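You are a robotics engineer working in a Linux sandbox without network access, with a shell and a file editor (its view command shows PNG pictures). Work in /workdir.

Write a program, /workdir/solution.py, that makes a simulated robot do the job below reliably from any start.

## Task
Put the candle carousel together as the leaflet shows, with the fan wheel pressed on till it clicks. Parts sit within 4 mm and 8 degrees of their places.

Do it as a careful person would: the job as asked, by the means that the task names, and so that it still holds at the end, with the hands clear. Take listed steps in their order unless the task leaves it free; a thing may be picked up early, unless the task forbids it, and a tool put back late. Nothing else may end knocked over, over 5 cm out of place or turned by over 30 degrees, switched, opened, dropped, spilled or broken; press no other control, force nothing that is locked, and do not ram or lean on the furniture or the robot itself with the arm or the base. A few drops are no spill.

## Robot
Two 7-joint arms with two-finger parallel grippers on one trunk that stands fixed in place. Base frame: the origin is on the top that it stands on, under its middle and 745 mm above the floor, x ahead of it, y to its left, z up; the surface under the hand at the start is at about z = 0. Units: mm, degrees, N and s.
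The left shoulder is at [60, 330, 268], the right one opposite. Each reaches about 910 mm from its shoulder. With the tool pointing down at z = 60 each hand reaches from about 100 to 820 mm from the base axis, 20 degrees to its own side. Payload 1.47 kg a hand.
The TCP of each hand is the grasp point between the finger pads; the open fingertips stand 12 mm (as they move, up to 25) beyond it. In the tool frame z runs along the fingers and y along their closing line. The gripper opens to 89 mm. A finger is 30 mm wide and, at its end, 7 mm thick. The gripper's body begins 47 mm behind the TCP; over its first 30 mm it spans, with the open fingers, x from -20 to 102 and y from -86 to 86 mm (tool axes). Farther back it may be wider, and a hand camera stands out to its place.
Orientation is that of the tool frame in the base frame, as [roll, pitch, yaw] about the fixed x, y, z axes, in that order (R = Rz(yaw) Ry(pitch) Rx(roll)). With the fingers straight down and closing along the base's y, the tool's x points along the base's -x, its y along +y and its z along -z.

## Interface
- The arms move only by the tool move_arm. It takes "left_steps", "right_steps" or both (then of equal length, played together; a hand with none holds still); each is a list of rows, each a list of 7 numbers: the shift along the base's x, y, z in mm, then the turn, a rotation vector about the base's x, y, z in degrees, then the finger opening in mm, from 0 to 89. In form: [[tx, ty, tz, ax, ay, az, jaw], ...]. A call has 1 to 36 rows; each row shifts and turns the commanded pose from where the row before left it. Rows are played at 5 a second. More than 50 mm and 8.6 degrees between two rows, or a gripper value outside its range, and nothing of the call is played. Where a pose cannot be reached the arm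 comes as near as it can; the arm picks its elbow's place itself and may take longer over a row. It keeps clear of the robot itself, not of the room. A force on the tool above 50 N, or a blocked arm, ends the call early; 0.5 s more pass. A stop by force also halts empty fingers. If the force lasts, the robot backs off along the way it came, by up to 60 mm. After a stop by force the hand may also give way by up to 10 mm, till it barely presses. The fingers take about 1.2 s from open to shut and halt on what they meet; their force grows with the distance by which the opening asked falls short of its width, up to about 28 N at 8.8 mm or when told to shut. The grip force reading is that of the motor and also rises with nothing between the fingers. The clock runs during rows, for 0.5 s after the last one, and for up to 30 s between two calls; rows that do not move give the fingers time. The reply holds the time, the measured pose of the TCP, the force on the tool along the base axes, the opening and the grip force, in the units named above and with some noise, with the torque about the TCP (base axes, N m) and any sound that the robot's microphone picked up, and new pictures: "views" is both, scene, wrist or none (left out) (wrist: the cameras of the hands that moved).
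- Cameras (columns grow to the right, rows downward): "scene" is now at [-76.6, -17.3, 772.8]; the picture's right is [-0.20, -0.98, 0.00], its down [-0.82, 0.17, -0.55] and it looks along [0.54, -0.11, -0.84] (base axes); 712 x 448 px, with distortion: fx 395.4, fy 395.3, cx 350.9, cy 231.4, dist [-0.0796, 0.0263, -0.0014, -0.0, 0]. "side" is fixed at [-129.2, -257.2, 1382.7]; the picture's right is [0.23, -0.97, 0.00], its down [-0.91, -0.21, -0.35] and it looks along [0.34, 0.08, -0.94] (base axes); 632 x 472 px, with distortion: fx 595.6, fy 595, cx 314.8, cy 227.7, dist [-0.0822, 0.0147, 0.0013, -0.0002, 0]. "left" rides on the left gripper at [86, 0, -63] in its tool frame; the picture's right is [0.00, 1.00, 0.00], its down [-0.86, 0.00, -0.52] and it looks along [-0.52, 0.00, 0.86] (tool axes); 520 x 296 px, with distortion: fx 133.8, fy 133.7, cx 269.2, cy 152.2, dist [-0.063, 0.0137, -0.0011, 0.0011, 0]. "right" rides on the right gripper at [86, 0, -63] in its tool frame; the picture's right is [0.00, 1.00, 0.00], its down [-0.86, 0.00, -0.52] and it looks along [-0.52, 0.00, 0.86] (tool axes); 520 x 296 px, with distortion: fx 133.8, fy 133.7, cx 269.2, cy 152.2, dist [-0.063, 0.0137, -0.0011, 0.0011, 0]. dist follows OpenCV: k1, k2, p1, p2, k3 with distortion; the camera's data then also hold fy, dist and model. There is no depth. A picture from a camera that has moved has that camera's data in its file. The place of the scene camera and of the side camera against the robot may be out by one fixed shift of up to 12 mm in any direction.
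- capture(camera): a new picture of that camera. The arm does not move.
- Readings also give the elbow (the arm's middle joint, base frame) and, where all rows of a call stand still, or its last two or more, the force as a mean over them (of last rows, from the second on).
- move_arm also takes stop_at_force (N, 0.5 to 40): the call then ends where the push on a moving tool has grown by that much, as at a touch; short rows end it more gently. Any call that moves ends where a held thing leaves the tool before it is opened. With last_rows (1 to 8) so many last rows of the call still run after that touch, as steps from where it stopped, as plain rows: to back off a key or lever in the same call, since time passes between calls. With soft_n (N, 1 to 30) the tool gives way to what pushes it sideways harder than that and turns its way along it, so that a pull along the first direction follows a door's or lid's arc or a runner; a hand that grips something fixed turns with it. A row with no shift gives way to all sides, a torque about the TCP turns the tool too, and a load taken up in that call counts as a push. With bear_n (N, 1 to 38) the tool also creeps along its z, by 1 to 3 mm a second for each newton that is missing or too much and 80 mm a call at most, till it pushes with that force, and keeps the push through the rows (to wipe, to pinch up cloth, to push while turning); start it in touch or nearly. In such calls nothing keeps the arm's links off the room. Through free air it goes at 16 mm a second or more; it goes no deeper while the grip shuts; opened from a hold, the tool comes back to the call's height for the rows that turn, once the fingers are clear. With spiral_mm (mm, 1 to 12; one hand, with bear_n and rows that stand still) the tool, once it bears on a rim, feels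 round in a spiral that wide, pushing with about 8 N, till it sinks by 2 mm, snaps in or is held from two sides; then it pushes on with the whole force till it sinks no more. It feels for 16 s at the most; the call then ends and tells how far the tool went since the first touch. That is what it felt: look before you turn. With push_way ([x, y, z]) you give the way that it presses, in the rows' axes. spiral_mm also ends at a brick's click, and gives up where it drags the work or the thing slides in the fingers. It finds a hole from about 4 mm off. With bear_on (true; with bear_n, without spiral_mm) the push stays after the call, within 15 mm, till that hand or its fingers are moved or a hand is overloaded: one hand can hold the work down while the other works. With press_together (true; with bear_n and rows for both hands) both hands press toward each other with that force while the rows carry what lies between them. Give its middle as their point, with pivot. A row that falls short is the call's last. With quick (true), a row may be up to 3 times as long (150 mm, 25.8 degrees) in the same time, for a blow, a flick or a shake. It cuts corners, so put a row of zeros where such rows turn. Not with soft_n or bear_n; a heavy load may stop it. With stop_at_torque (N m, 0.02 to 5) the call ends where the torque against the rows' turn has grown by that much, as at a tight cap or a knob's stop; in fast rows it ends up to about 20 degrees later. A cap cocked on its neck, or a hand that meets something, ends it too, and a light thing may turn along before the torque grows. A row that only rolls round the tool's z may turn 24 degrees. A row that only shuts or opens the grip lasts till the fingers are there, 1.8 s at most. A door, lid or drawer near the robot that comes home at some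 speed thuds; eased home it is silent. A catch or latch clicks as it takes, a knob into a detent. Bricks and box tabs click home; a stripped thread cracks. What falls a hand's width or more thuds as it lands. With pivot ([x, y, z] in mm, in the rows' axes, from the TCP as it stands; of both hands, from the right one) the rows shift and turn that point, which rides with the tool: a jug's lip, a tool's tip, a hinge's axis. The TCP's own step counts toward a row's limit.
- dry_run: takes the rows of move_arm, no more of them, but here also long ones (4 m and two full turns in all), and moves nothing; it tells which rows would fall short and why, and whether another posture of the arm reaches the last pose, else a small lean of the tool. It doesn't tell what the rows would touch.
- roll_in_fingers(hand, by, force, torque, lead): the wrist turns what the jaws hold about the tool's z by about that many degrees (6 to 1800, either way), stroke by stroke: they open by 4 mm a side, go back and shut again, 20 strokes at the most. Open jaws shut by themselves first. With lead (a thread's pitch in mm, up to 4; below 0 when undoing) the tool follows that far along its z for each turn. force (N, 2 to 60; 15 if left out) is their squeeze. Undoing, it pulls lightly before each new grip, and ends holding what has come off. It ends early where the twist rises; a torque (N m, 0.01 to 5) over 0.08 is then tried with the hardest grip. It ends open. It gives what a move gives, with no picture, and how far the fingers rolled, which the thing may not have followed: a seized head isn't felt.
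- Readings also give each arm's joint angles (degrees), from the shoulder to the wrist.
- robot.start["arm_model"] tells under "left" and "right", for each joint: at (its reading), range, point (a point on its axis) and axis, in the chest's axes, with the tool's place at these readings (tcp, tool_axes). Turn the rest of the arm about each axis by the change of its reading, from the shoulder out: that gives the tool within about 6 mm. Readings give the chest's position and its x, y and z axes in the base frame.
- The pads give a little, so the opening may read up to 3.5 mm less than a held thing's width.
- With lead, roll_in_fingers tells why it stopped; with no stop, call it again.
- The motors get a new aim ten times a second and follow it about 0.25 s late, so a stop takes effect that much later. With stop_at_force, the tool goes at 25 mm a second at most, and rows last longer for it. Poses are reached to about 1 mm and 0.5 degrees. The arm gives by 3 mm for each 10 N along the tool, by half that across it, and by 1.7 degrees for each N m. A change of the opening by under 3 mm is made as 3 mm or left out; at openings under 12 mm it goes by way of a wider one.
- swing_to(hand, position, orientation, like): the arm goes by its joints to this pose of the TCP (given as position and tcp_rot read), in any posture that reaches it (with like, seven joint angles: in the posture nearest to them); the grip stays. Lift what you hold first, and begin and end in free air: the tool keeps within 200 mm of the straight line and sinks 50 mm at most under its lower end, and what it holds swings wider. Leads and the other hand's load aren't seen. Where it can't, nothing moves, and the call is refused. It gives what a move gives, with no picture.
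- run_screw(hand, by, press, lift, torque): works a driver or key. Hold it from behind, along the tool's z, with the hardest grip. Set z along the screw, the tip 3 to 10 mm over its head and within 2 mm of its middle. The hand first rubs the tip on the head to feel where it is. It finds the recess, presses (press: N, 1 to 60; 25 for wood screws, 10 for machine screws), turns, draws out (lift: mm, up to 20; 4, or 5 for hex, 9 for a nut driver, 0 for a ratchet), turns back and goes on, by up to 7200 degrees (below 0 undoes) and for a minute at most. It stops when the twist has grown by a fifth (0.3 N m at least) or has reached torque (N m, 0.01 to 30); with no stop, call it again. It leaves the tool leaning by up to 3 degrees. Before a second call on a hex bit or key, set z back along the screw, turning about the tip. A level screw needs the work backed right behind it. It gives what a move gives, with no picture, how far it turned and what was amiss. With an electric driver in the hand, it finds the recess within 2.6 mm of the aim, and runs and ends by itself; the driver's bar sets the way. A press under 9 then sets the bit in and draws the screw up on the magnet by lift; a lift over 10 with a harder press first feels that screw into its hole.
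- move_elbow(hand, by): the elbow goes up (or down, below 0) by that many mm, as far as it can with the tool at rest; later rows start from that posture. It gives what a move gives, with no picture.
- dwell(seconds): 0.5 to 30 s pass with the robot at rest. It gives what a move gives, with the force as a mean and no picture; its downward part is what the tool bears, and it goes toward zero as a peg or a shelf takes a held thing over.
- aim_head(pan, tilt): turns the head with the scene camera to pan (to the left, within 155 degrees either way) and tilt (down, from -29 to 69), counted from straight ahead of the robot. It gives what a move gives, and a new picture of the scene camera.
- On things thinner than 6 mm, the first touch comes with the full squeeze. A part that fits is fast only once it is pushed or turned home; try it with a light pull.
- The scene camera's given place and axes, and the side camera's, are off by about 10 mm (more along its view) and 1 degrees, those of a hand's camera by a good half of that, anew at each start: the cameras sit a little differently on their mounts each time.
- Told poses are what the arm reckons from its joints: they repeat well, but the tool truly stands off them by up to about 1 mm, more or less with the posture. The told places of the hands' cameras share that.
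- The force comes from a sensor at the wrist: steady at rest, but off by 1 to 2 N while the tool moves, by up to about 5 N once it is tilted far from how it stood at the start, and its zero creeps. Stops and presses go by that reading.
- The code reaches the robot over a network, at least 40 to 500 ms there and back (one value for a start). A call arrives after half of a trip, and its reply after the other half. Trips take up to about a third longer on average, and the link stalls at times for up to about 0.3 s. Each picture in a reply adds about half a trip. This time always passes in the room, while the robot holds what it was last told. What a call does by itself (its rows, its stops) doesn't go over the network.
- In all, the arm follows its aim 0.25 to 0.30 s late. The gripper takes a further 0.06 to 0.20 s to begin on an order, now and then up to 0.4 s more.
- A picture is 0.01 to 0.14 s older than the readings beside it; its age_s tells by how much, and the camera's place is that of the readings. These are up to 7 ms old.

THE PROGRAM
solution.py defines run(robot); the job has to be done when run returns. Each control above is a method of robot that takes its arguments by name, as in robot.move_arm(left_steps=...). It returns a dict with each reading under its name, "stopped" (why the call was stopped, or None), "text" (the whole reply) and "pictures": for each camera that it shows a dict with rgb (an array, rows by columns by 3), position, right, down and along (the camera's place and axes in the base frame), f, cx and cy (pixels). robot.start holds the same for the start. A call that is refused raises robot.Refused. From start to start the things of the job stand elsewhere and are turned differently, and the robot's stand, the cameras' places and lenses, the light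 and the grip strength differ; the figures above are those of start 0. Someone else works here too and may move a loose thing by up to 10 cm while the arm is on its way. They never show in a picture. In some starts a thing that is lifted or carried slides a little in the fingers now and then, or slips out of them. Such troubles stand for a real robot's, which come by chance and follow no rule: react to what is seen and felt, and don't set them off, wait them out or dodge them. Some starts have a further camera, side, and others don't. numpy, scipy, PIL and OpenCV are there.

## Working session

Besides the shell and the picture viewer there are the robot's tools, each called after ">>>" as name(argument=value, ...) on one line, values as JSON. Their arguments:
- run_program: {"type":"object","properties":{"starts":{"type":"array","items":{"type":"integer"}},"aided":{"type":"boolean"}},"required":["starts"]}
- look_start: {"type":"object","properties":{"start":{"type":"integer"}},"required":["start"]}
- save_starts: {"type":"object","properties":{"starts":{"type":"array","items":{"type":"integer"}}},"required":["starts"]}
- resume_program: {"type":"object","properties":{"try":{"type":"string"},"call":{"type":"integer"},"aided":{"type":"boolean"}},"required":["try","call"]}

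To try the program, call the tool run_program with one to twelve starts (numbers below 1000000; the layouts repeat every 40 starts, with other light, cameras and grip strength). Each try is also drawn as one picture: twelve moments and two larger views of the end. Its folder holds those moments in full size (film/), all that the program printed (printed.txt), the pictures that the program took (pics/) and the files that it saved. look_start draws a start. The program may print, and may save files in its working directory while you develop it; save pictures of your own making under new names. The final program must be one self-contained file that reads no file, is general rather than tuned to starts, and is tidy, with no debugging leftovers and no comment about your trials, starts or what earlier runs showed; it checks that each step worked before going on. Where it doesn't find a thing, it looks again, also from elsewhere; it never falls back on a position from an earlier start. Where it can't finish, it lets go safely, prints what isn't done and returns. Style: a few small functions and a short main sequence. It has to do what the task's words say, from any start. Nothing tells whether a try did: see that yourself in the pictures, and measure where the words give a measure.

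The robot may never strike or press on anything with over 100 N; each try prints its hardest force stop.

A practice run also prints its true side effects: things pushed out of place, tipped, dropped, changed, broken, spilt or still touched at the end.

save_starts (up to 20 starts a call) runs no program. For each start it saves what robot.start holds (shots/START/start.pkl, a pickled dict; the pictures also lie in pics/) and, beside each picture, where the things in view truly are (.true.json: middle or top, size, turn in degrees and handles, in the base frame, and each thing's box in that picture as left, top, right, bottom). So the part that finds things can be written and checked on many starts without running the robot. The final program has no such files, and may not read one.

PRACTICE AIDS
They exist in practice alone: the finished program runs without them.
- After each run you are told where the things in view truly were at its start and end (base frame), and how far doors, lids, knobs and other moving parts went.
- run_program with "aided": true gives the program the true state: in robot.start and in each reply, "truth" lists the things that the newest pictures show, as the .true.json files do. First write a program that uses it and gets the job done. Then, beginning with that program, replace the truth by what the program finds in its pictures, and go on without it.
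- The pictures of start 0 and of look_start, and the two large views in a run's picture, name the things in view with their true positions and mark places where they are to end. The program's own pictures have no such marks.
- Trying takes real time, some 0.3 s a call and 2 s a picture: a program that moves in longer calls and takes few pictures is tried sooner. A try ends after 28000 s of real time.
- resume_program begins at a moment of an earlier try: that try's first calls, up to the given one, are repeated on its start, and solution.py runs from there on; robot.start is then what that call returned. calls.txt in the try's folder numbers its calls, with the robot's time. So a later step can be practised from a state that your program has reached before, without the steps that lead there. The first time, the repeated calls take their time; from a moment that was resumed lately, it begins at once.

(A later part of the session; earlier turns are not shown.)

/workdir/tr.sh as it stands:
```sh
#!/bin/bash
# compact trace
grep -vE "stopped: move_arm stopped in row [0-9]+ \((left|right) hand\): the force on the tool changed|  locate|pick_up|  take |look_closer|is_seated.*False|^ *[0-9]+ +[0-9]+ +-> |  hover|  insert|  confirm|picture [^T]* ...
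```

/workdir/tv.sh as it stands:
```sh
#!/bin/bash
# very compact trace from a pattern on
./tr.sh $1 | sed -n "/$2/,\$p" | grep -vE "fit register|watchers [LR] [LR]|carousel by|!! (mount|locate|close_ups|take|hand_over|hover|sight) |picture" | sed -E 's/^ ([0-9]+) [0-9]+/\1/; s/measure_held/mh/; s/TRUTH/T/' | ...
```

>>> run_program(starts=[220,221,222,223,224,225,226,227,228,229], aided=false)

```text
start 220: the program ran to its end; ended at 922 s after 446 calls; force stops 0; side effects: none; picture: runs/041_start220/film.png
truly, at the start (base frame, mm): carousel base middle [392.0, -59.0, 9.0], turned -85.0 degrees; red turntable middle [470.0, 130.0, 87.0], turned -90.0 degrees; wooden fir middle [231.0, 188.0, 31.0], turned 88.0 degrees; wooden snowman middle [488.0, 336.0, 28.0], turned -28.0 degrees; wooden bell middle [391.0, 329.0, 25.0], turned -152.0 degrees; turned post middle [500.0, 225.0, 71.0], turned -90.0 degrees; red candle middle [368.0, 105.0, 41.0], turned -90.0 degrees; turned post middle [470.0, 280.0, 71.0], turned -90.0 degrees; red candle middle [368.0, 165.0, 41.0], turned -90.0 degrees; turned post middle [435.0, 225.0, 71.0], turned -90.0 degrees; red candle middle [368.0, 225.0, 41.0], turned -90.0 degrees; green crown piece middle [347.0, -253.0, 31.0], turned -30.0 degrees; fan vane middle [220.0, -491.0, 9.0], turned -132.0 degrees; fan vane middle [344.0, -402.0, 29.0], turned 90.0 degrees; fan vane middle [620.0, -309.0, 9.0], turned -19.0 degrees; fan vane middle [432.0, -402.0, 29.0], turned 90.0 degrees
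truly, at the end (base frame, mm): carousel base middle [392.0, -59.0, 9.0], turned -85.0 degrees; red turntable middle [392.0, -59.0, 84.0], turned -87.0 degrees; wooden fir middle [409.0, -85.0, 56.0], turned 93.0 degrees; wooden snowman middle [406.0, -32.0, 53.0], turned -18.0 degrees; wooden bell middle [361.0, -61.0, 49.0], turned -41.0 degrees; turned post middle [365.0, -117.0, 68.0], turned -130.0 degrees; red candle middle [368.0, 105.0, 41.0], turned -90.0 degrees; turned post middle [477.0, 178.0, 29.0], turned -172.0 degrees; red candle middle [368.0, 165.0, 41.0], turned -90.0 degrees; turned post middle [456.0, -53.0, 68.0], turned -137.0 degrees; red candle middle [368.0, 225.0, 41.0], turned -90.0 degrees; green crown piece middle [347.0, -253.0, 31.0], turned -30.0 degrees; fan vane middle [220.0, -491.0, 9.0], turned -132.0 degrees; fan vane middle [344.0, -402.0, 29.0], turned 90.0 degrees; fan vane middle [620.0, -309.0, 9.0], turned -19.0 degrees; fan vane middle [432.0, -402.0, 29.0], turned 90.0 degrees
Trouble: the post slipped out
Trouble: there is no room to grip the post
Trouble: there is no room to grip the post
Trouble: there is no room to grip the post
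Trouble: there is no room to grip the post
Trouble: there is no room to grip the post
Trouble: there is no room to grip the post
Trouble: there is no room to grip the post
Trouble: there is no room to grip the post
Trouble: there is no room to grip the post
Trouble: there is no room to grip the post
Trouble: there is no room to grip the post
Trouble: there is no room to grip the post
Trouble: there is no room to grip the post
Trouble: there is no room to grip the post
Trouble: there is no room to grip the post
Trouble: there is no room to grip the post
Trouble: there is no room to grip the post
Trouble: there is no room to grip the post
Not done: post, crown, candle, wheel, vane, finial
calls 446 pics 107 real 642 cpu 167 built 6

start 221: the program ran to its end; ended at 1638 s after 769 calls; force stops 0; side effects: none; picture: runs/041_start221/film.png
truly, at the start (base frame, mm): carousel base middle [345.0, -60.0, 9.0], turned -90.0 degrees; red turntable middle [470.0, 130.0, 87.0], turned -90.0 degrees; wooden fir middle [487.0, 48.0, 31.0], turned 84.0 degrees; wooden snowman middle [271.0, 318.0, 28.0], turned 167.0 degrees; wooden bell middle [478.0, 330.0, 25.0], turned -133.0 degrees; turned post middle [500.0, 225.0, 71.0], turned -90.0 degrees; red candle middle [368.0, 105.0, 41.0], turned -90.0 degrees; turned post middle [470.0, 280.0, 71.0], turned -90.0 degrees; red candle middle [368.0, 165.0, 41.0], turned -90.0 degrees; turned post middle [435.0, 225.0, 71.0], turned -90.0 degrees; red candle middle [368.0, 225.0, 41.0], turned -90.0 degrees; green crown piece middle [299.0, -249.0, 31.0], turned -29.0 degrees; fan vane middle [206.0, -440.0, 11.0], turned 72.0 degrees; fan vane middle [300.0, -398.0, 29.0], turned 91.0 degrees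; fan vane middle [344.0, -397.0, 29.0], turned 91.0 degrees; fan vane middle [440.0, -506.0, 9.0], turned -4.0 degrees
truly, at the end (base frame, mm): carousel base middle [345.0, -60.0, 9.0], turned -90.0 degrees; red turntable middle [345.0, -60.0, 84.0], turned -89.0 degrees; wooden fir middle [361.0, -87.0, 56.0], turned 121.0 degrees; wooden snowman middle [361.0, -34.0, 53.0], turned 175.0 degrees; wooden bell middle [315.0, -61.0, 49.0], turned -9.0 degrees; turned post middle [313.0, -116.0, 68.0], turned -139.0 degrees; red candle middle [387.0, 12.0, 41.0], turned -93.0 degrees; turned post middle [313.0, -5.0, 68.0], turned 12.0 degrees; red candle middle [387.0, -132.0, 41.0], turned -99.0 degrees; turned post middle [409.0, -60.0, 68.0], turned -149.0 degrees; red candle middle [262.0, -60.0, 41.0], turned 133.0 degrees; green crown piece middle [339.0, -48.0, 123.0], turned 30.0 degrees; fan vane middle [404.0, -94.0, 181.0], turned -30.0 degrees; fan vane middle [346.0, -128.0, 181.0], turned -89.0 degrees; fan vane middle [287.0, -95.0, 181.0], turned -149.0 degrees; fan vane middle [345.0, 8.0, 181.0], turned 90.0 degrees
Trouble: there is no room to grip the vane
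The carousel is complete.
calls 769 pics 162 real 991 cpu 112 built 19

start 222: the program ran to its end; ended at 1717 s after 807 calls; force stops 0; side effects: none; picture: runs/041_start222/film.png
truly, at the start (base frame, mm): carousel base middle [332.0, -64.0, 9.0], turned -91.0 degrees; red turntable middle [645.0, 263.0, 80.0], turned 115.0 degrees; wooden fir middle [473.0, 13.0, 31.0], turned 92.0 degrees; wooden snowman middle [358.0, 382.0, 28.0], turned -162.0 degrees; wooden bell middle [204.0, 99.0, 25.0], turned -104.0 degrees; turned post middle [500.0, 225.0, 71.0], turned -90.0 degrees; red candle middle [368.0, 105.0, 41.0], turned -90.0 degrees; turned post middle [470.0, 280.0, 71.0], turned -90.0 degrees; red candle middle [368.0, 165.0, 41.0], turned -90.0 degrees; turned post middle [435.0, 225.0, 71.0], turned -90.0 degrees; red candle middle [368.0, 225.0, 41.0], turned -90.0 degrees; green crown piece middle [347.0, -253.0, 31.0], turned -30.0 degrees; fan vane middle [199.0, -292.0, 9.0], turned 101.0 degrees; fan vane middle [574.0, -461.0, 9.0], turned -99.0 degrees; fan vane middle [447.0, -506.0, 9.0], turned 151.0 degrees; fan vane middle [432.0, -402.0, 29.0], turned 90.0 degrees
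truly, at the end (base frame, mm): carousel base middle [333.0, -64.0, 9.0], turned -91.0 degrees; red turntable middle [333.0, -64.0, 84.0], turned 28.0 degrees; wooden fir middle [347.0, -91.0, 56.0], turned 100.0 degrees; wooden snowman middle [349.0, -38.0, 53.0], turned -120.0 degrees; wooden bell middle [302.0, -63.0, 49.0], turned 148.0 degrees; turned post middle [300.0, -118.0, 68.0], turned -140.0 degrees; red candle middle [373.0, -137.0, 41.0], turned -101.0 degrees; turned post middle [302.0, -7.0, 68.0], turned 2.0 degrees; red candle middle [376.0, 7.0, 41.0], turned -94.0 degrees; turned post middle [397.0, -65.0, 68.0], turned -142.0 degrees; red candle middle [249.0, -62.0, 41.0], turned 142.0 degrees; green crown piece middle [326.0, -51.0, 123.0], turned 29.0 degrees; fan vane middle [274.0, -96.0, 181.0], turned -151.0 degrees; fan vane middle [391.0, -98.0, 181.0], turned -31.0 degrees; fan vane middle [392.0, -31.0, 181.0], turned 29.0 degrees; fan vane middle [332.0, -132.0, 181.0], turned -91.0 degrees
The carousel is complete.
calls 807 pics 168 real 991 cpu 122 built 19

start 223: the program ran to its end; ended at 1486 s after 774 calls; force stops 0; side effects: none; picture: runs/041_start223/film.png
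truly, at the start (base frame, mm): carousel base middle [321.0, -44.0, 9.0], turned -91.0 degrees; red turntable middle [470.0, 130.0, 87.0], turned -90.0 degrees; wooden fir middle [505.0, -119.0, 31.0], turned 60.0 degrees; wooden snowman middle [229.0, 148.0, 28.0], turned 153.0 degrees; wooden bell middle [578.0, 284.0, 25.0], turned -136.0 degrees; turned post middle [500.0, 225.0, 71.0], turned -90.0 degrees; red candle middle [368.0, 105.0, 41.0], turned -90.0 degrees; turned post middle [470.0, 280.0, 71.0], turned -90.0 degrees; red candle middle [368.0, 165.0, 41.0], turned -90.0 degrees; turned post middle [435.0, 225.0, 71.0], turned -90.0 degrees; red candle middle [368.0, 225.0, 41.0], turned -90.0 degrees; green crown piece middle [329.0, -248.0, 31.0], turned -30.0 degrees; fan vane middle [282.0, -398.0, 29.0], turned 90.0 degrees; fan vane middle [352.0, -528.0, 9.0], turned -124.0 degrees; fan vane middle [208.0, -475.0, 8.0], turned -124.0 degrees; fan vane middle [414.0, -397.0, 29.0], turned 90.0 degrees
truly, at the end (base frame, mm): carousel base middle [321.0, -45.0, 9.0], turned -91.0 degrees; red turntable middle [321.0, -45.0, 84.0], turned -90.0 degrees; wooden fir middle [337.0, -71.0, 56.0], turned 154.0 degrees; wooden snowman middle [337.0, -18.0, 53.0], turned 138.0 degrees; wooden bell middle [290.0, -45.0, 49.0], turned -3.0 degrees; turned post middle [288.0, -100.0, 68.0], turned -146.0 degrees; red candle middle [364.0, 27.0, 41.0], turned -96.0 degrees; turned post middle [290.0, 12.0, 68.0], turned -38.0 degrees; red candle middle [361.0, -118.0, 41.0], turned -98.0 degrees; turned post middle [385.0, -46.0, 68.0], turned -148.0 degrees; red candle middle [238.0, -43.0, 41.0], turned 133.0 degrees; green crown piece middle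 [314.0, -33.0, 123.0], turned 29.0 degrees; fan vane middle [262.0, -77.0, 181.0], turned -151.0 degrees; fan vane middle [379.0, -80.0, 181.0], turned -31.0 degrees; fan vane middle [381.0, -12.0, 181.0], turned 29.0 degrees; fan vane middle [319.0, -112.0, 181.0], turned -91.0 degrees
The carousel is complete.
calls 774 pics 162 real 909 cpu 108 built 19

start 224: the program ran to its end; ended at 1613 s after 872 calls; force stops 0; side effects: none; picture: runs/041_start224/film.png
truly, at the start (base frame, mm): carousel base middle [300.0, -97.0, 9.0], turned -90.0 degrees; red turntable middle [420.0, 80.0, 87.0], turned -90.0 degrees; wooden fir middle [224.0, 281.0, 31.0], turned 100.0 degrees; wooden snowman middle [188.0, 115.0, 28.0], turned 54.0 degrees; wooden bell middle [207.0, 183.0, 25.0], turned 66.0 degrees; turned post middle [450.0, 175.0, 71.0], turned -90.0 degrees; red candle middle [318.0, 55.0, 41.0], turned -90.0 degrees; turned post middle [420.0, 230.0, 71.0], turned -90.0 degrees; red candle middle [318.0, 115.0, 41.0], turned -90.0 degrees; turned post middle [385.0, 175.0, 71.0], turned -90.0 degrees; red candle middle [318.0, 175.0, 41.0], turned -90.0 degrees; green crown piece middle [297.0, -303.0, 31.0], turned -30.0 degrees; fan vane middle [204.0, -553.0, 11.0], turned -1.0 degrees; fan vane middle [294.0, -452.0, 29.0], turned 90.0 degrees; fan vane middle [338.0, -452.0, 29.0], turned 90.0 degrees; fan vane middle [382.0, -452.0, 29.0], turned 90.0 degrees
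truly, at the end (base frame, mm): carousel base middle [301.0, -97.0, 9.0], turned -90.0 degrees; red turntable middle [301.0, -96.0, 84.0], turned -89.0 degrees; wooden fir middle [317.0, -123.0, 56.0], turned 108.0 degrees; wooden snowman middle [316.0, -69.0, 53.0], turned 71.0 degrees; wooden bell middle [270.0, -97.0, 49.0], turned -53.0 degrees; turned post middle [365.0, -97.0, 68.0], turned -82.0 degrees; red candle middle [342.0, -169.0, 41.0], turned -104.0 degrees; turned post middle [269.0, -41.0, 68.0], turned 71.0 degrees; red candle middle [343.0, -25.0, 41.0], turned -90.0 degrees; turned post middle [268.0, -152.0, 68.0], turned 157.0 degrees; red candle middle [218.0, -96.0, 41.0], turned 138.0 degrees; green crown piece middle [294.0, -85.0, 123.0], turned 30.0 degrees; fan vane middle [301.0, -28.0, 181.0], turned 90.0 degrees; fan vane middle [242.0, -130.0, 181.0], turned -150.0 degrees; fan vane middle [301.0, -165.0, 181.0], turned -90.0 degrees; fan vane middle [242.0, -63.0, 181.0], turned 150.0 degrees
Trouble: the crown slipped out
Trouble: the left hand was held up: stopped (left hand): the held thing left the tool; the commanded pose is now the measured one
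The carousel is complete.
calls 872 pics 175 real 1017 cpu 112 built 19

start 225: the program ran to its end; ended at 1493 s after 775 calls; force stops 0; side effects: none; picture: runs/041_start225/film.png
truly, at the start (base frame, mm): carousel base middle [362.0, -115.0, 9.0], turned -91.0 degrees; red turntable middle [227.0, 61.0, 76.0], turned 98.0 degrees; wooden fir middle [325.0, 322.0, 31.0], turned 17.0 degrees; wooden snowman middle [229.0, 216.0, 28.0], turned -65.0 degrees; wooden bell middle [269.0, 294.0, 10.0], turned 163.0 degrees; turned post middle [491.0, 184.0, 71.0], turned -89.0 degrees; red candle middle [362.0, 61.0, 41.0], turned -89.0 degrees; turned post middle [460.0, 238.0, 71.0], turned -89.0 degrees; red candle middle [361.0, 121.0, 41.0], turned -89.0 degrees; turned post middle [426.0, 183.0, 71.0], turned -89.0 degrees; red candle middle [359.0, 181.0, 41.0], turned -89.0 degrees; green crown piece middle [347.0, -303.0, 31.0], turned -30.0 degrees; fan vane middle [300.0, -452.0, 29.0], turned 90.0 degrees; fan vane middle [344.0, -452.0, 29.0], turned 90.0 degrees; fan vane middle [616.0, -485.0, 9.0], turned -23.0 degrees; fan vane middle [201.0, -489.0, 9.0], turned -158.0 degrees
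truly, at the end (base frame, mm): carousel base middle [362.0, -115.0, 9.0], turned -91.0 degrees; red turntable middle [362.0, -114.0, 84.0], turned 29.0 degrees; wooden fir middle [377.0, -141.0, 56.0], turned -35.0 degrees; wooden snowman middle [378.0, -88.0, 53.0], turned 56.0 degrees; wooden bell middle [331.0, -114.0, 49.0], turned -77.0 degrees; turned post middle [329.0, -170.0, 68.0], turned -141.0 degrees; red candle middle [402.0, -187.0, 41.0], turned -96.0 degrees; turned post middle [331.0, -59.0, 68.0], turned 6.0 degrees; red candle middle [405.0, -44.0, 41.0], turned -91.0 degrees; turned post middle [426.0, -116.0, 68.0], turned -141.0 degrees; red candle middle [278.0, -113.0, 41.0], turned 150.0 degrees; green crown piece middle [376.0, -115.0, 123.0], turned -91.0 degrees; fan vane middle [360.0, -182.0, 181.0], turned -91.0 degrees; fan vane middle [303.0, -147.0, 181.0], turned -151.0 degrees; fan vane middle [421.0, -82.0, 181.0], turned 29.0 degrees; fan vane middle [363.0, -46.0, 181.0], turned 89.0 degrees
The carousel is complete.
calls 775 pics 162 real 919 cpu 109 built 19

start 226: the program ran to its end; ended at 1478 s after 797 calls; force stops 0; side effects: none; picture: runs/041_start226/film.png
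truly, at the start (base frame, mm): carousel base middle [345.0, -10.0, 9.0], turned -90.0 degrees; red turntable middle [470.0, 180.0, 87.0], turned -90.0 degrees; wooden fir middle [219.0, 234.0, 31.0], turned -53.0 degrees; wooden snowman middle [475.0, 392.0, 28.0], turned 31.0 degrees; wooden bell middle [207.0, -32.0, 25.0], turned 55.0 degrees; turned post middle [500.0, 275.0, 71.0], turned -90.0 degrees; red candle middle [368.0, 155.0, 41.0], turned -90.0 degrees; turned post middle [470.0, 330.0, 71.0], turned -90.0 degrees; red candle middle [368.0, 215.0, 41.0], turned -90.0 degrees; turned post middle [435.0, 275.0, 71.0], turned -90.0 degrees; red candle middle [368.0, 275.0, 41.0], turned -90.0 degrees; green crown piece middle [303.0, -230.0, 31.0], turned -38.0 degrees; fan vane middle [235.0, -371.0, 29.0], turned 82.0 degrees; fan vane middle [279.0, -377.0, 29.0], turned 82.0 degrees; fan vane middle [323.0, -384.0, 29.0], turned 82.0 degrees; fan vane middle [366.0, -390.0, 29.0], turned 82.0 degrees
truly, at the end (base frame, mm): carousel base middle [345.0, -10.0, 9.0], turned -90.0 degrees; red turntable middle [345.0, -10.0, 84.0], turned -88.0 degrees; wooden fir middle [361.0, -36.0, 56.0], turned -60.0 degrees; wooden snowman middle [360.0, 17.0, 53.0], turned 62.0 degrees; wooden bell middle [314.0, -11.0, 49.0], turned -15.0 degrees; turned post middle [313.0, -66.0, 68.0], turned -141.0 degrees; red candle middle [387.0, 62.0, 41.0], turned -97.0 degrees; turned post middle [313.0, 46.0, 68.0], turned -26.0 degrees; red candle middle [387.0, -82.0, 41.0], turned -112.0 degrees; turned post middle [409.0, -10.0, 68.0], turned -142.0 degrees; red candle middle [262.0, -10.0, 41.0], turned 137.0 degrees; green crown piece middle [338.0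, 2.0, 123.0], turned 30.0 degrees; fan vane middle [287.0, 24.0, 181.0], turned 150.0 degrees; fan vane middle [286.0, -44.0, 181.0], turned -150.0 degrees; fan vane middle [346.0, -78.0, 181.0], turned -90.0 degrees; fan vane middle [404.0, -44.0, 181.0], turned -30.0 degrees
Trouble: the other hand cannot take the vane
The carousel is complete.
calls 797 pics 167 real 915 cpu 112 built 19

start 227: the program ran to its end; ended at 1849 s after 828 calls; force stops 0; side effects: none; picture: runs/041_start227/film.png
truly, at the start (base frame, mm): carousel base middle [336.0, -56.0, 9.0], turned -88.0 degrees; red turntable middle [454.0, 125.0, 87.0], turned -91.0 degrees; wooden fir middle [273.0, 331.0, 31.0], turned -102.0 degrees; wooden snowman middle [417.0, 377.0, 28.0], turned 99.0 degrees; wooden bell middle [403.0, 350.0, 10.0], turned -147.0 degrees; turned post middle [485.0, 220.0, 71.0], turned -91.0 degrees; red candle middle [351.0, 102.0, 41.0], turned -91.0 degrees; turned post middle [456.0, 275.0, 71.0], turned -91.0 degrees; red candle middle [352.0, 162.0, 41.0], turned -91.0 degrees; turned post middle [420.0, 221.0, 71.0], turned -91.0 degrees; red candle middle [353.0, 222.0, 41.0], turned -91.0 degrees; green crown piece middle [347.0, -253.0, 31.0], turned -30.0 degrees; fan vane middle [426.0, -503.0, 9.0], turned 157.0 degrees; fan vane middle [309.0, -526.0, 9.0], turned -93.0 degrees; fan vane middle [206.0, -423.0, 9.0], turned 125.0 degrees; fan vane middle [432.0, -402.0, 29.0], turned 90.0 degrees
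truly, at the end (base frame, mm): carousel base middle [337.0, -56.0, 9.0], turned -88.0 degrees; red turntable middle [337.0, -56.0, 84.0], turned -88.0 degrees; wooden fir middle [353.0, -82.0, 56.0], turned 155.0 degrees; wooden snowman middle [351.0, -28.0, 53.0], turned 110.0 degrees; wooden bell middle [306.0, -57.0, 49.0], turned 122.0 degrees; turned post middle [307.0, -112.0, 68.0], turned -138.0 degrees; red candle middle [381.0, -126.0, 41.0], turned -93.0 degrees; turned post middle [302.0, -1.0, 68.0], turned -33.0 degrees; red candle middle [376.0, 18.0, 41.0], turned -67.0 degrees; turned post middle [400.0, -53.0, 68.0], turned -134.0 degrees; red candle middle [253.0, -58.0, 41.0], turned 143.0 degrees; green crown piece middle [329.0, -44.0, 123.0], turned 32.0 degrees; fan vane middle [394.0, -20.0, 181.0], turned 32.0 degrees; fan vane middle [397.0, -88.0, 181.0], turned -28.0 degrees; fan vane middle [277.0, -24.0, 181.0], turned 152.0 degrees; fan vane middle [279.0, -92.0, 181.0], turned -148.0 degrees
The carousel is complete.
calls 828 pics 167 real 1072 cpu 118 built 19

start 228: the program ran to its end; ended at 1488 s after 751 calls; force stops 0; side effects: none; picture: runs/041_start228/film.png
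truly, at the start (base frame, mm): carousel base middle [297.0, -51.0, 9.0], turned -88.0 degrees; red turntable middle [385.0, 372.0, 76.0], turned 100.0 degrees; wooden fir middle [213.0, 208.0, 31.0], turned -137.0 degrees; wooden snowman middle [259.0, 156.0, 28.0], turned 112.0 degrees; wooden bell middle [255.0, 88.0, 25.0], turned -8.0 degrees; turned post middle [501.0, 237.0, 71.0], turned -92.0 degrees; red candle middle [365.0, 121.0, 41.0], turned -92.0 degrees; turned post middle [473.0, 293.0, 71.0], turned -92.0 degrees; red candle middle [367.0, 181.0, 41.0], turned -92.0 degrees; turned post middle [436.0, 239.0, 71.0], turned -92.0 degrees; red candle middle [369.0, 241.0, 41.0], turned -92.0 degrees; green crown piece middle [329.0, -246.0, 31.0], turned -30.0 degrees; fan vane middle [282.0, -395.0, 29.0], turned 90.0 degrees; fan vane middle [326.0, -395.0, 29.0], turned 90.0 degrees; fan vane middle [207.0, -404.0, 9.0], turned 106.0 degrees; fan vane middle [518.0, -440.0, 29.0], turned -80.0 degrees
truly, at the end (base frame, mm): carousel base middle [297.0, -52.0, 9.0], turned -88.0 degrees; red turntable middle [298.0, -52.0, 84.0], turned 32.0 degrees; wooden fir middle [314.0, -78.0, 56.0], turned -168.0 degrees; wooden snowman middle [312.0, -25.0, 53.0], turned -12.0 degrees; wooden bell middle [267.0, -53.0, 49.0], turned -34.0 degrees; turned post middle [267.0, -108.0, 68.0], turned -144.0 degrees; red candle middle [337.0, 21.0, 41.0], turned -94.0 degrees; turned post middle [264.0, 3.0, 68.0], turned -118.0 degrees; red candle middle [341.0, -123.0, 41.0], turned -120.0 degrees; turned post middle [362.0, -50.0, 68.0], turned -141.0 degrees; red candle middle [214.0, -54.0, 41.0], turned 141.0 degrees; green crown piece middle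 [290.0, -40.0, 123.0], turned 32.0 degrees; fan vane middle [240.0, -88.0, 181.0], turned -148.0 degrees; fan vane middle [300.0, -120.0, 181.0], turned -88.0 degrees; fan vane middle [296.0, 16.0, 181.0], turned 92.0 degrees; fan vane middle [357.0, -84.0, 181.0], turned -28.0 degrees
The carousel is complete.
calls 751 pics 158 real 902 cpu 101 built 19

start 229: the program ran to its end; ended at 1577 s after 831 calls; force stops 0; side effects: none; picture: runs/041_start229/film.png
truly, at the start (base frame, mm): carousel base middle [355.0, -59.0, 9.0], turned 90.0 degrees; red turntable middle [470.0, 130.0, 87.0], turned -90.0 degrees; wooden fir middle [211.0, 65.0, 10.0], turned -116.0 degrees; wooden snowman middle [316.0, 357.0, 28.0], turned 164.0 degrees; wooden bell middle [250.0, 306.0, 25.0], turned -30.0 degrees; turned post middle [500.0, 225.0, 71.0], turned -90.0 degrees; red candle middle [368.0, 105.0, 41.0], turned -90.0 degrees; turned post middle [470.0, 280.0, 71.0], turned -90.0 degrees; red candle middle [368.0, 165.0, 41.0], turned -90.0 degrees; turned post middle [435.0, 225.0, 71.0], turned -90.0 degrees; red candle middle [368.0, 225.0, 41.0], turned -90.0 degrees; green crown piece middle [347.0, -253.0, 31.0], turned -30.0 degrees; fan vane middle [245.0, -470.0, 9.0], turned 136.0 degrees; fan vane middle [203.0, -387.0, 9.0], turned 158.0 degrees; fan vane middle [388.0, -402.0, 29.0], turned 90.0 degrees; fan vane middle [478.0, -508.0, 9.0], turned -6.0 degrees
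truly, at the end (base frame, mm): carousel base middle [355.0, -59.0, 9.0], turned 90.0 degrees; red turntable middle [355.0, -59.0, 84.0], turned -150.0 degrees; wooden fir middle [386.0, -60.0, 56.0], turned -104.0 degrees; wooden snowman middle [340.0, -32.0, 53.0], turned -103.0 degrees; wooden bell middle [339.0, -86.0, 49.0], turned -132.0 degrees; turned post middle [388.0, -4.0, 68.0], turned -22.0 degrees; red candle middle [438.0, -60.0, 41.0], turned 19.0 degrees; turned post middle [291.0, -59.0, 68.0], turned 133.0 degrees; red candle middle [313.0, -131.0, 41.0], turned -161.0 degrees; turned post middle [387.0, -115.0, 68.0], turned 177.0 degrees; red candle middle [314.0, 13.0, 41.0], turned 29.0 degrees; green crown piece middle [362.0, -47.0, 123.0], turned -31.0 degrees; fan vane middle [414.0, -26.0, 181.0], turned 29.0 degrees; fan vane middle [355.0, 8.0, 181.0], turned 90.0 degrees; fan vane middle [296.0, -93.0, 181.0], turned -150.0 degrees; fan vane middle [414.0, -93.0, 181.0], turned -30.0 degrees
The carousel is complete.
calls 831 pics 174 real 974 cpu 122 built 19
```

```bash
cd /workdir; grep -l leant runs/041_*/trace.txt; ./tv.sh 041_start220 "mount post" | head -70; grep find_furniture runs/041_start220/trace.txt | cut -c1-150
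```

```text
219 mount post
231 seen post[434.9 225.1 7.5 0. 0. -133.2] s0.59
231 plan -> cost 0.5 w18 tip[-1.9 0. 95.2] z[-0.2 0. -1. ] lean 10 L
234 fit take [-0.8 0.5 0. 0. 0. 0.1] 0.41
237 hold L w17.5 [-0.9 0.2 0.2 -26.8 0.3 -153.4] 
244 hold L w17.5 [1.4 0.2 0.1 0.3 0.4 0.1] 
mh-> 246 lower -> 0.44
250 seen post[456.7 -53.9 128.6 179.9 0.3 -28.9] s0.25
250 mount post
260 seen post[456.2 -52.8 5. 0. 0. -21.7] s0.41
260 SEATED
260 mount post
267 seen post[499.6 225.7 7.6 0. 0. -152.2] s0.56
267 plan -> cost 0.5 w18 tip[-1.9 0. 95.2] z[-0.2 0. -1. ] lean 10 L
272 fit take [0.6 0.8 0. 0. 0. 0. ] 0.33
275 hold L w17.1 [1. 0.2 0.2 -18.8 0.4 -104.7] 
283 hold L w17.1 [0.4 -1.5 2.5 0. 0.5 0. ] 
mh-> 286 SHORT L [0.6 0.8 -10.6 0.2 0.2 0. ] [42.7 28.6 18.3 95.4 -14.3 67.7 -18.6]
286 lower -> 0.41
290 seen post[365.9 -116.9 2. 0. 0. -80.2] s0.32
290 SEATED
290 mount post
302 seen post[469.5 279.8 7.9 0. 0. 159.1] s0.64
302 plan -> cost 0.8 w18 tip[0. 0. 95.] z[0. 0. -1.] lean 0 L
305 fit take [1.1 0.1 0. 0. 0. 0. ] 0.36
308 hold L w17.5 [1.1 0.3 0. 0.3 0.3 170.2] 
311 stopped: swing_to stopped (left hand): the held thing left the tool; the commanded pose is now the measured one
311 !! travel the post slipped out
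311 mount post
317 seen post[468.2 220.5 0.5 0. 0. 8.7] s-0.76
317 find post vane-> post[473.1 235.7 31.2 92.6 77.8 30.2] s0.81
317 seen post[473.1 235.7 31.2 92.6 77.8 30.2] s0.81
323 seen post[471.7 236.6 29.6 -105. 89.3 -167. ] s0.78
323 !! plan_pick there is no room to grip the post
323 shove post[471.7 236.6 29.6 -105. 89.3 -167. ] s0.78
329 mount post
335 seen post[440.9 241.7 29.6 -96.4 85.8 -164.2] s-0.37
335 find post vane-> post[468.4 240.1 29.3 89.6 -75.2 8.3] s0.80
335 seen post[468.4 240.1 29.3 89.6 -75.2 8.3] s0.80
335 !! plan_pick there is no room to grip the post
335 shove post[468.4 240.1 29.3 89.6 -75.2 8.3] s0.80
335 mount post
340 seen post[468.1 239.8 29.4 90.8 -73.6 7.3] s0.80
340 !! plan_pick there is no room to grip the post
340 shove post[468.1 239.8 29.4 90.8 -73.6 7.3] s0.80
340 mount post
347 seen post[468.5 240. 29. 89.6 -70.3 8.2] s0.79
347 !! plan_pick there is no room to grip the post
347 shove post[468.5 240. 29. 89.6 -70.3 8.2] s0.79
347 mount post
357 seen post[468.7 240.2 29.2 89.8 -61.7 8. ] s0.70
357 !! plan_pick there is no room to grip the post
357 shove post[468.7 240.2 29.2 89.8 -61.7 8. ] s0.70
357 mount post
365 seen post[485.5 115.4 29.4 -90.4 -65.1 8.3] s0.73
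365 !! plan_pick there is no room to grip the post
365 shove post[485.5 115.4 29.4 -90.4 -65.1 8.3] s0.73
365 mount post
375 seen post[485.2 115. 29.7 -90.1 -62.8 7.8] s0.73
375 !! plan_pick there is no room to grip the post
375 shove post[485.2 115. 29.7 -90.1 -62.8 7.8] s0.73
375 mount post
383 seen post[468.7 240.2 29.6 90.6 -61.8 7.2] s0.74
383 !! plan_pick there is no room to grip the post
383 shove post[468.7 240.2 29.6 90.6 -61.8 7.2] s0.74
383 mount post
388 seen post[468.3 240.2 29.1 89.8 -64. 7.9] s0.80
388 !! plan_pick there is no room to grip the post
388 shove post[468.3 240.2 29.1 89.8 -64. 7.9] s0.80
388 mount post
  33   25   find_furniture base -> base[389.7 -55.3  -0.   -0.    0.    5.9] s0.54
  70   75   find_furniture rack -> rack[ 409.  -448.2    0.    -0.     0.    -0.1] s0.27
  70   84   find_furniture tray -> tray[400.8 192.1  -0.   -0.    0.   -0.1] s0.36
  70  102   find_furniture leaflet -> leaflet[543.9 -60.8  -0.   -0.   -0.   -0.1] s0.35
 446  642 cpu {'travel': 5, 'examine': 18, 'find_furniture': 9, 'calibrate': 3, 'find': 28, 'find_parts': 26, 'survey': 40, 'close_ups': 10, 'levelled
```

```bash
cd /workdir; ./tr.sh 041_start224 | sed -n '/mount crown/,/mount candle/p' | cut -c1-170 | head -70
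```

```text
 311 421 mount crown
 317 425 seen crown[290.4 -315.4 36.7 0. 0. 59.9] s0.85
 317 426 plan -> cost 1.7 w24 tip[40. 0. -6.7] z[0. 0. -1.] lean 0 L
 324 431 fit take [-0.5 0.5 0.1 0.1 0. 0. ] 0.63
 328 433 hold L w24.1 [0.7 0.2 0.1 0. 0.1 0. ] 
 330 435 stopped: move_arm stopped in row 1 (left hand): the held thing left the tool; the commanded pose is now the measured one
 330 435 !! travel the crown slipped out
 330 435 !! hover the crown slipped out
 330 435 !! mount the crown slipped out
 330 435 mount crown
 331 436 stopped: swing_to stopped (left hand): the held thing left the tool; the commanded pose is now the measured one
 331 436 !! travel the left hand was held up: stopped (left hand): the held thing left the tool; the commanded pose is now the measured one
 331 436 !! close_ups the left hand was held up: stopped (left hand): the held thing left the tool; the commanded pose is now the measured one
 331 436 !! locate the left hand was held up: stopped (left hand): the held thing left the tool; the commanded pose is now the measured one
 331 436 !! mount the left hand was held up: stopped (left hand): the held thing left the tool; the commanded pose is now the measured one
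 331 436 mount crown
 337 441 seen crown[289.5 -314.4 11.4 0. 0. 54.9] s-0.38
 337 442 find crown vane-> crown[294.5 -281.4 32.6 -11.7 15.7 52.3] s0.61
 337 442 seen crown[294.5 -281.4 32.6 -11.7 15.7 52.3] s0.61
 341 445 seen crown[294.9 -281.2 32.9 -11.8 15.2 52.2] s0.79
 341 446 plan -> cost 2.1 w24 tip[39.5 0. -8. ] z[-0.2 0. -1. ] lean 11 L
 348 451 fit take [0.3 0.4 0. 0. 0.1 0.1] 0.67
 352 453 hold L w24.1 [20.2 11.5 -3.7 20.8 0.4 118.2] 
 357 459 watchers L R
 359 461 carousel by base [0.5 0.9 0.3]
 359 461 fit register [0.2 0.3 0. 0. 0. 0. ] 0.62
 359 461 fit register [-0.1 -1.3 0. 0. 0. 0. ] 0.44
 359 461 hold L w24.1 [-0.6 -1. 10.1 1.1 11.3 0.2] 
 359 461 measure_held L -> 
 364 468 watchers L R
 366 469 carousel by base [-1.1 0.5 0.3]
 366 470 fit register [0.2 0.2 0. 0. 0. 0. ] 0.53
 366 470 fit register [0.1 0.9 0. 0. 0. 0. ] 0.56
 366 470 hold L w24.1 [0.5 0.5 0.6 0.3 0.3 0.2] 
 366 470 measure_held L -> 
 369 477 lower -> 0.25
 373 480 carousel by base [0.1 0.1 0.1]
 373 480 seen crown[300.2 -97.3 127. 0. 0. 0.2] s0.67
 373 480 SEATED
 373 480 mount candle
```

```bash
cd /workdir; ls; wc -l src/*; cat build.sh
```

```text
a1.py
a10.py
a11.py
a12.py
a13.py
a14.py
a15.py
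a16.py
a17.py
a18.py
a19.py
a2.py
a20.py
a21.py
a22.py
a23.py
a24.py
a25.py
a26.py
a27.py
a28.py
a29.py
a3.py
a30.py
a31.py
a32.py
a33.py
a34.py
a35.py
a36.py
a37.py
a38.py
a4.py
a5.py
a6.py
a7.py
a8.py
a9.py
base0.py
build.sh
cal0.py
cal0_left.npy
cal0_right.npy
cal1.py
cal1_left.npy
cal1_right.npy
dump.py
dv.py
e1.py
e2.py
e3.py
e4.py
e5.py
fake.py
geo.py
gs.py
kin0.py
mont.py
ortho.py
pics
runs
rv.py
shots
sim.py
solution.py
src
st.py
start0
survey.py
t.py
t2.py
t_fin.py
t_find.py
tr.sh
tv.sh
v
   131 src/p0_geometry.py
   191 src/p1_shapes.py
   309 src/p2_vision.py
   181 src/p3_arm.py
   203 src/p4_cell.py
   209 src/p5_grips.py
   241 src/p6_look.py
   321 src/p7_work.py
    29 src/x_collect.py
   105 src/x_dev.py
    21 src/x_ins.py
    67 src/x_phys.py
    62 src/x_phys2.py
    35 src/x_self.py
    18 src/x_self2.py
    17 src/x_swing.py
  2140 total
#!/bin/bash
# ./build.sh         -> development build;  ./build.sh final -> clean build;  ./build.sh RUN CALL -> development build that resumes
cd /workdir/src; cat p?_*.py > ../solution.py
[ "$1" = final ] || cat x_dev.py >> ../solution.py
[ -n "$2" ] && echo "RESUME=('/workdir/runs/$1/data.pkl',$2)" >> ../solution.py
cd ..; python -c "import solution" && python -m pyflakes solution.py 2>/dev/null | head; wc -l solution.py
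```

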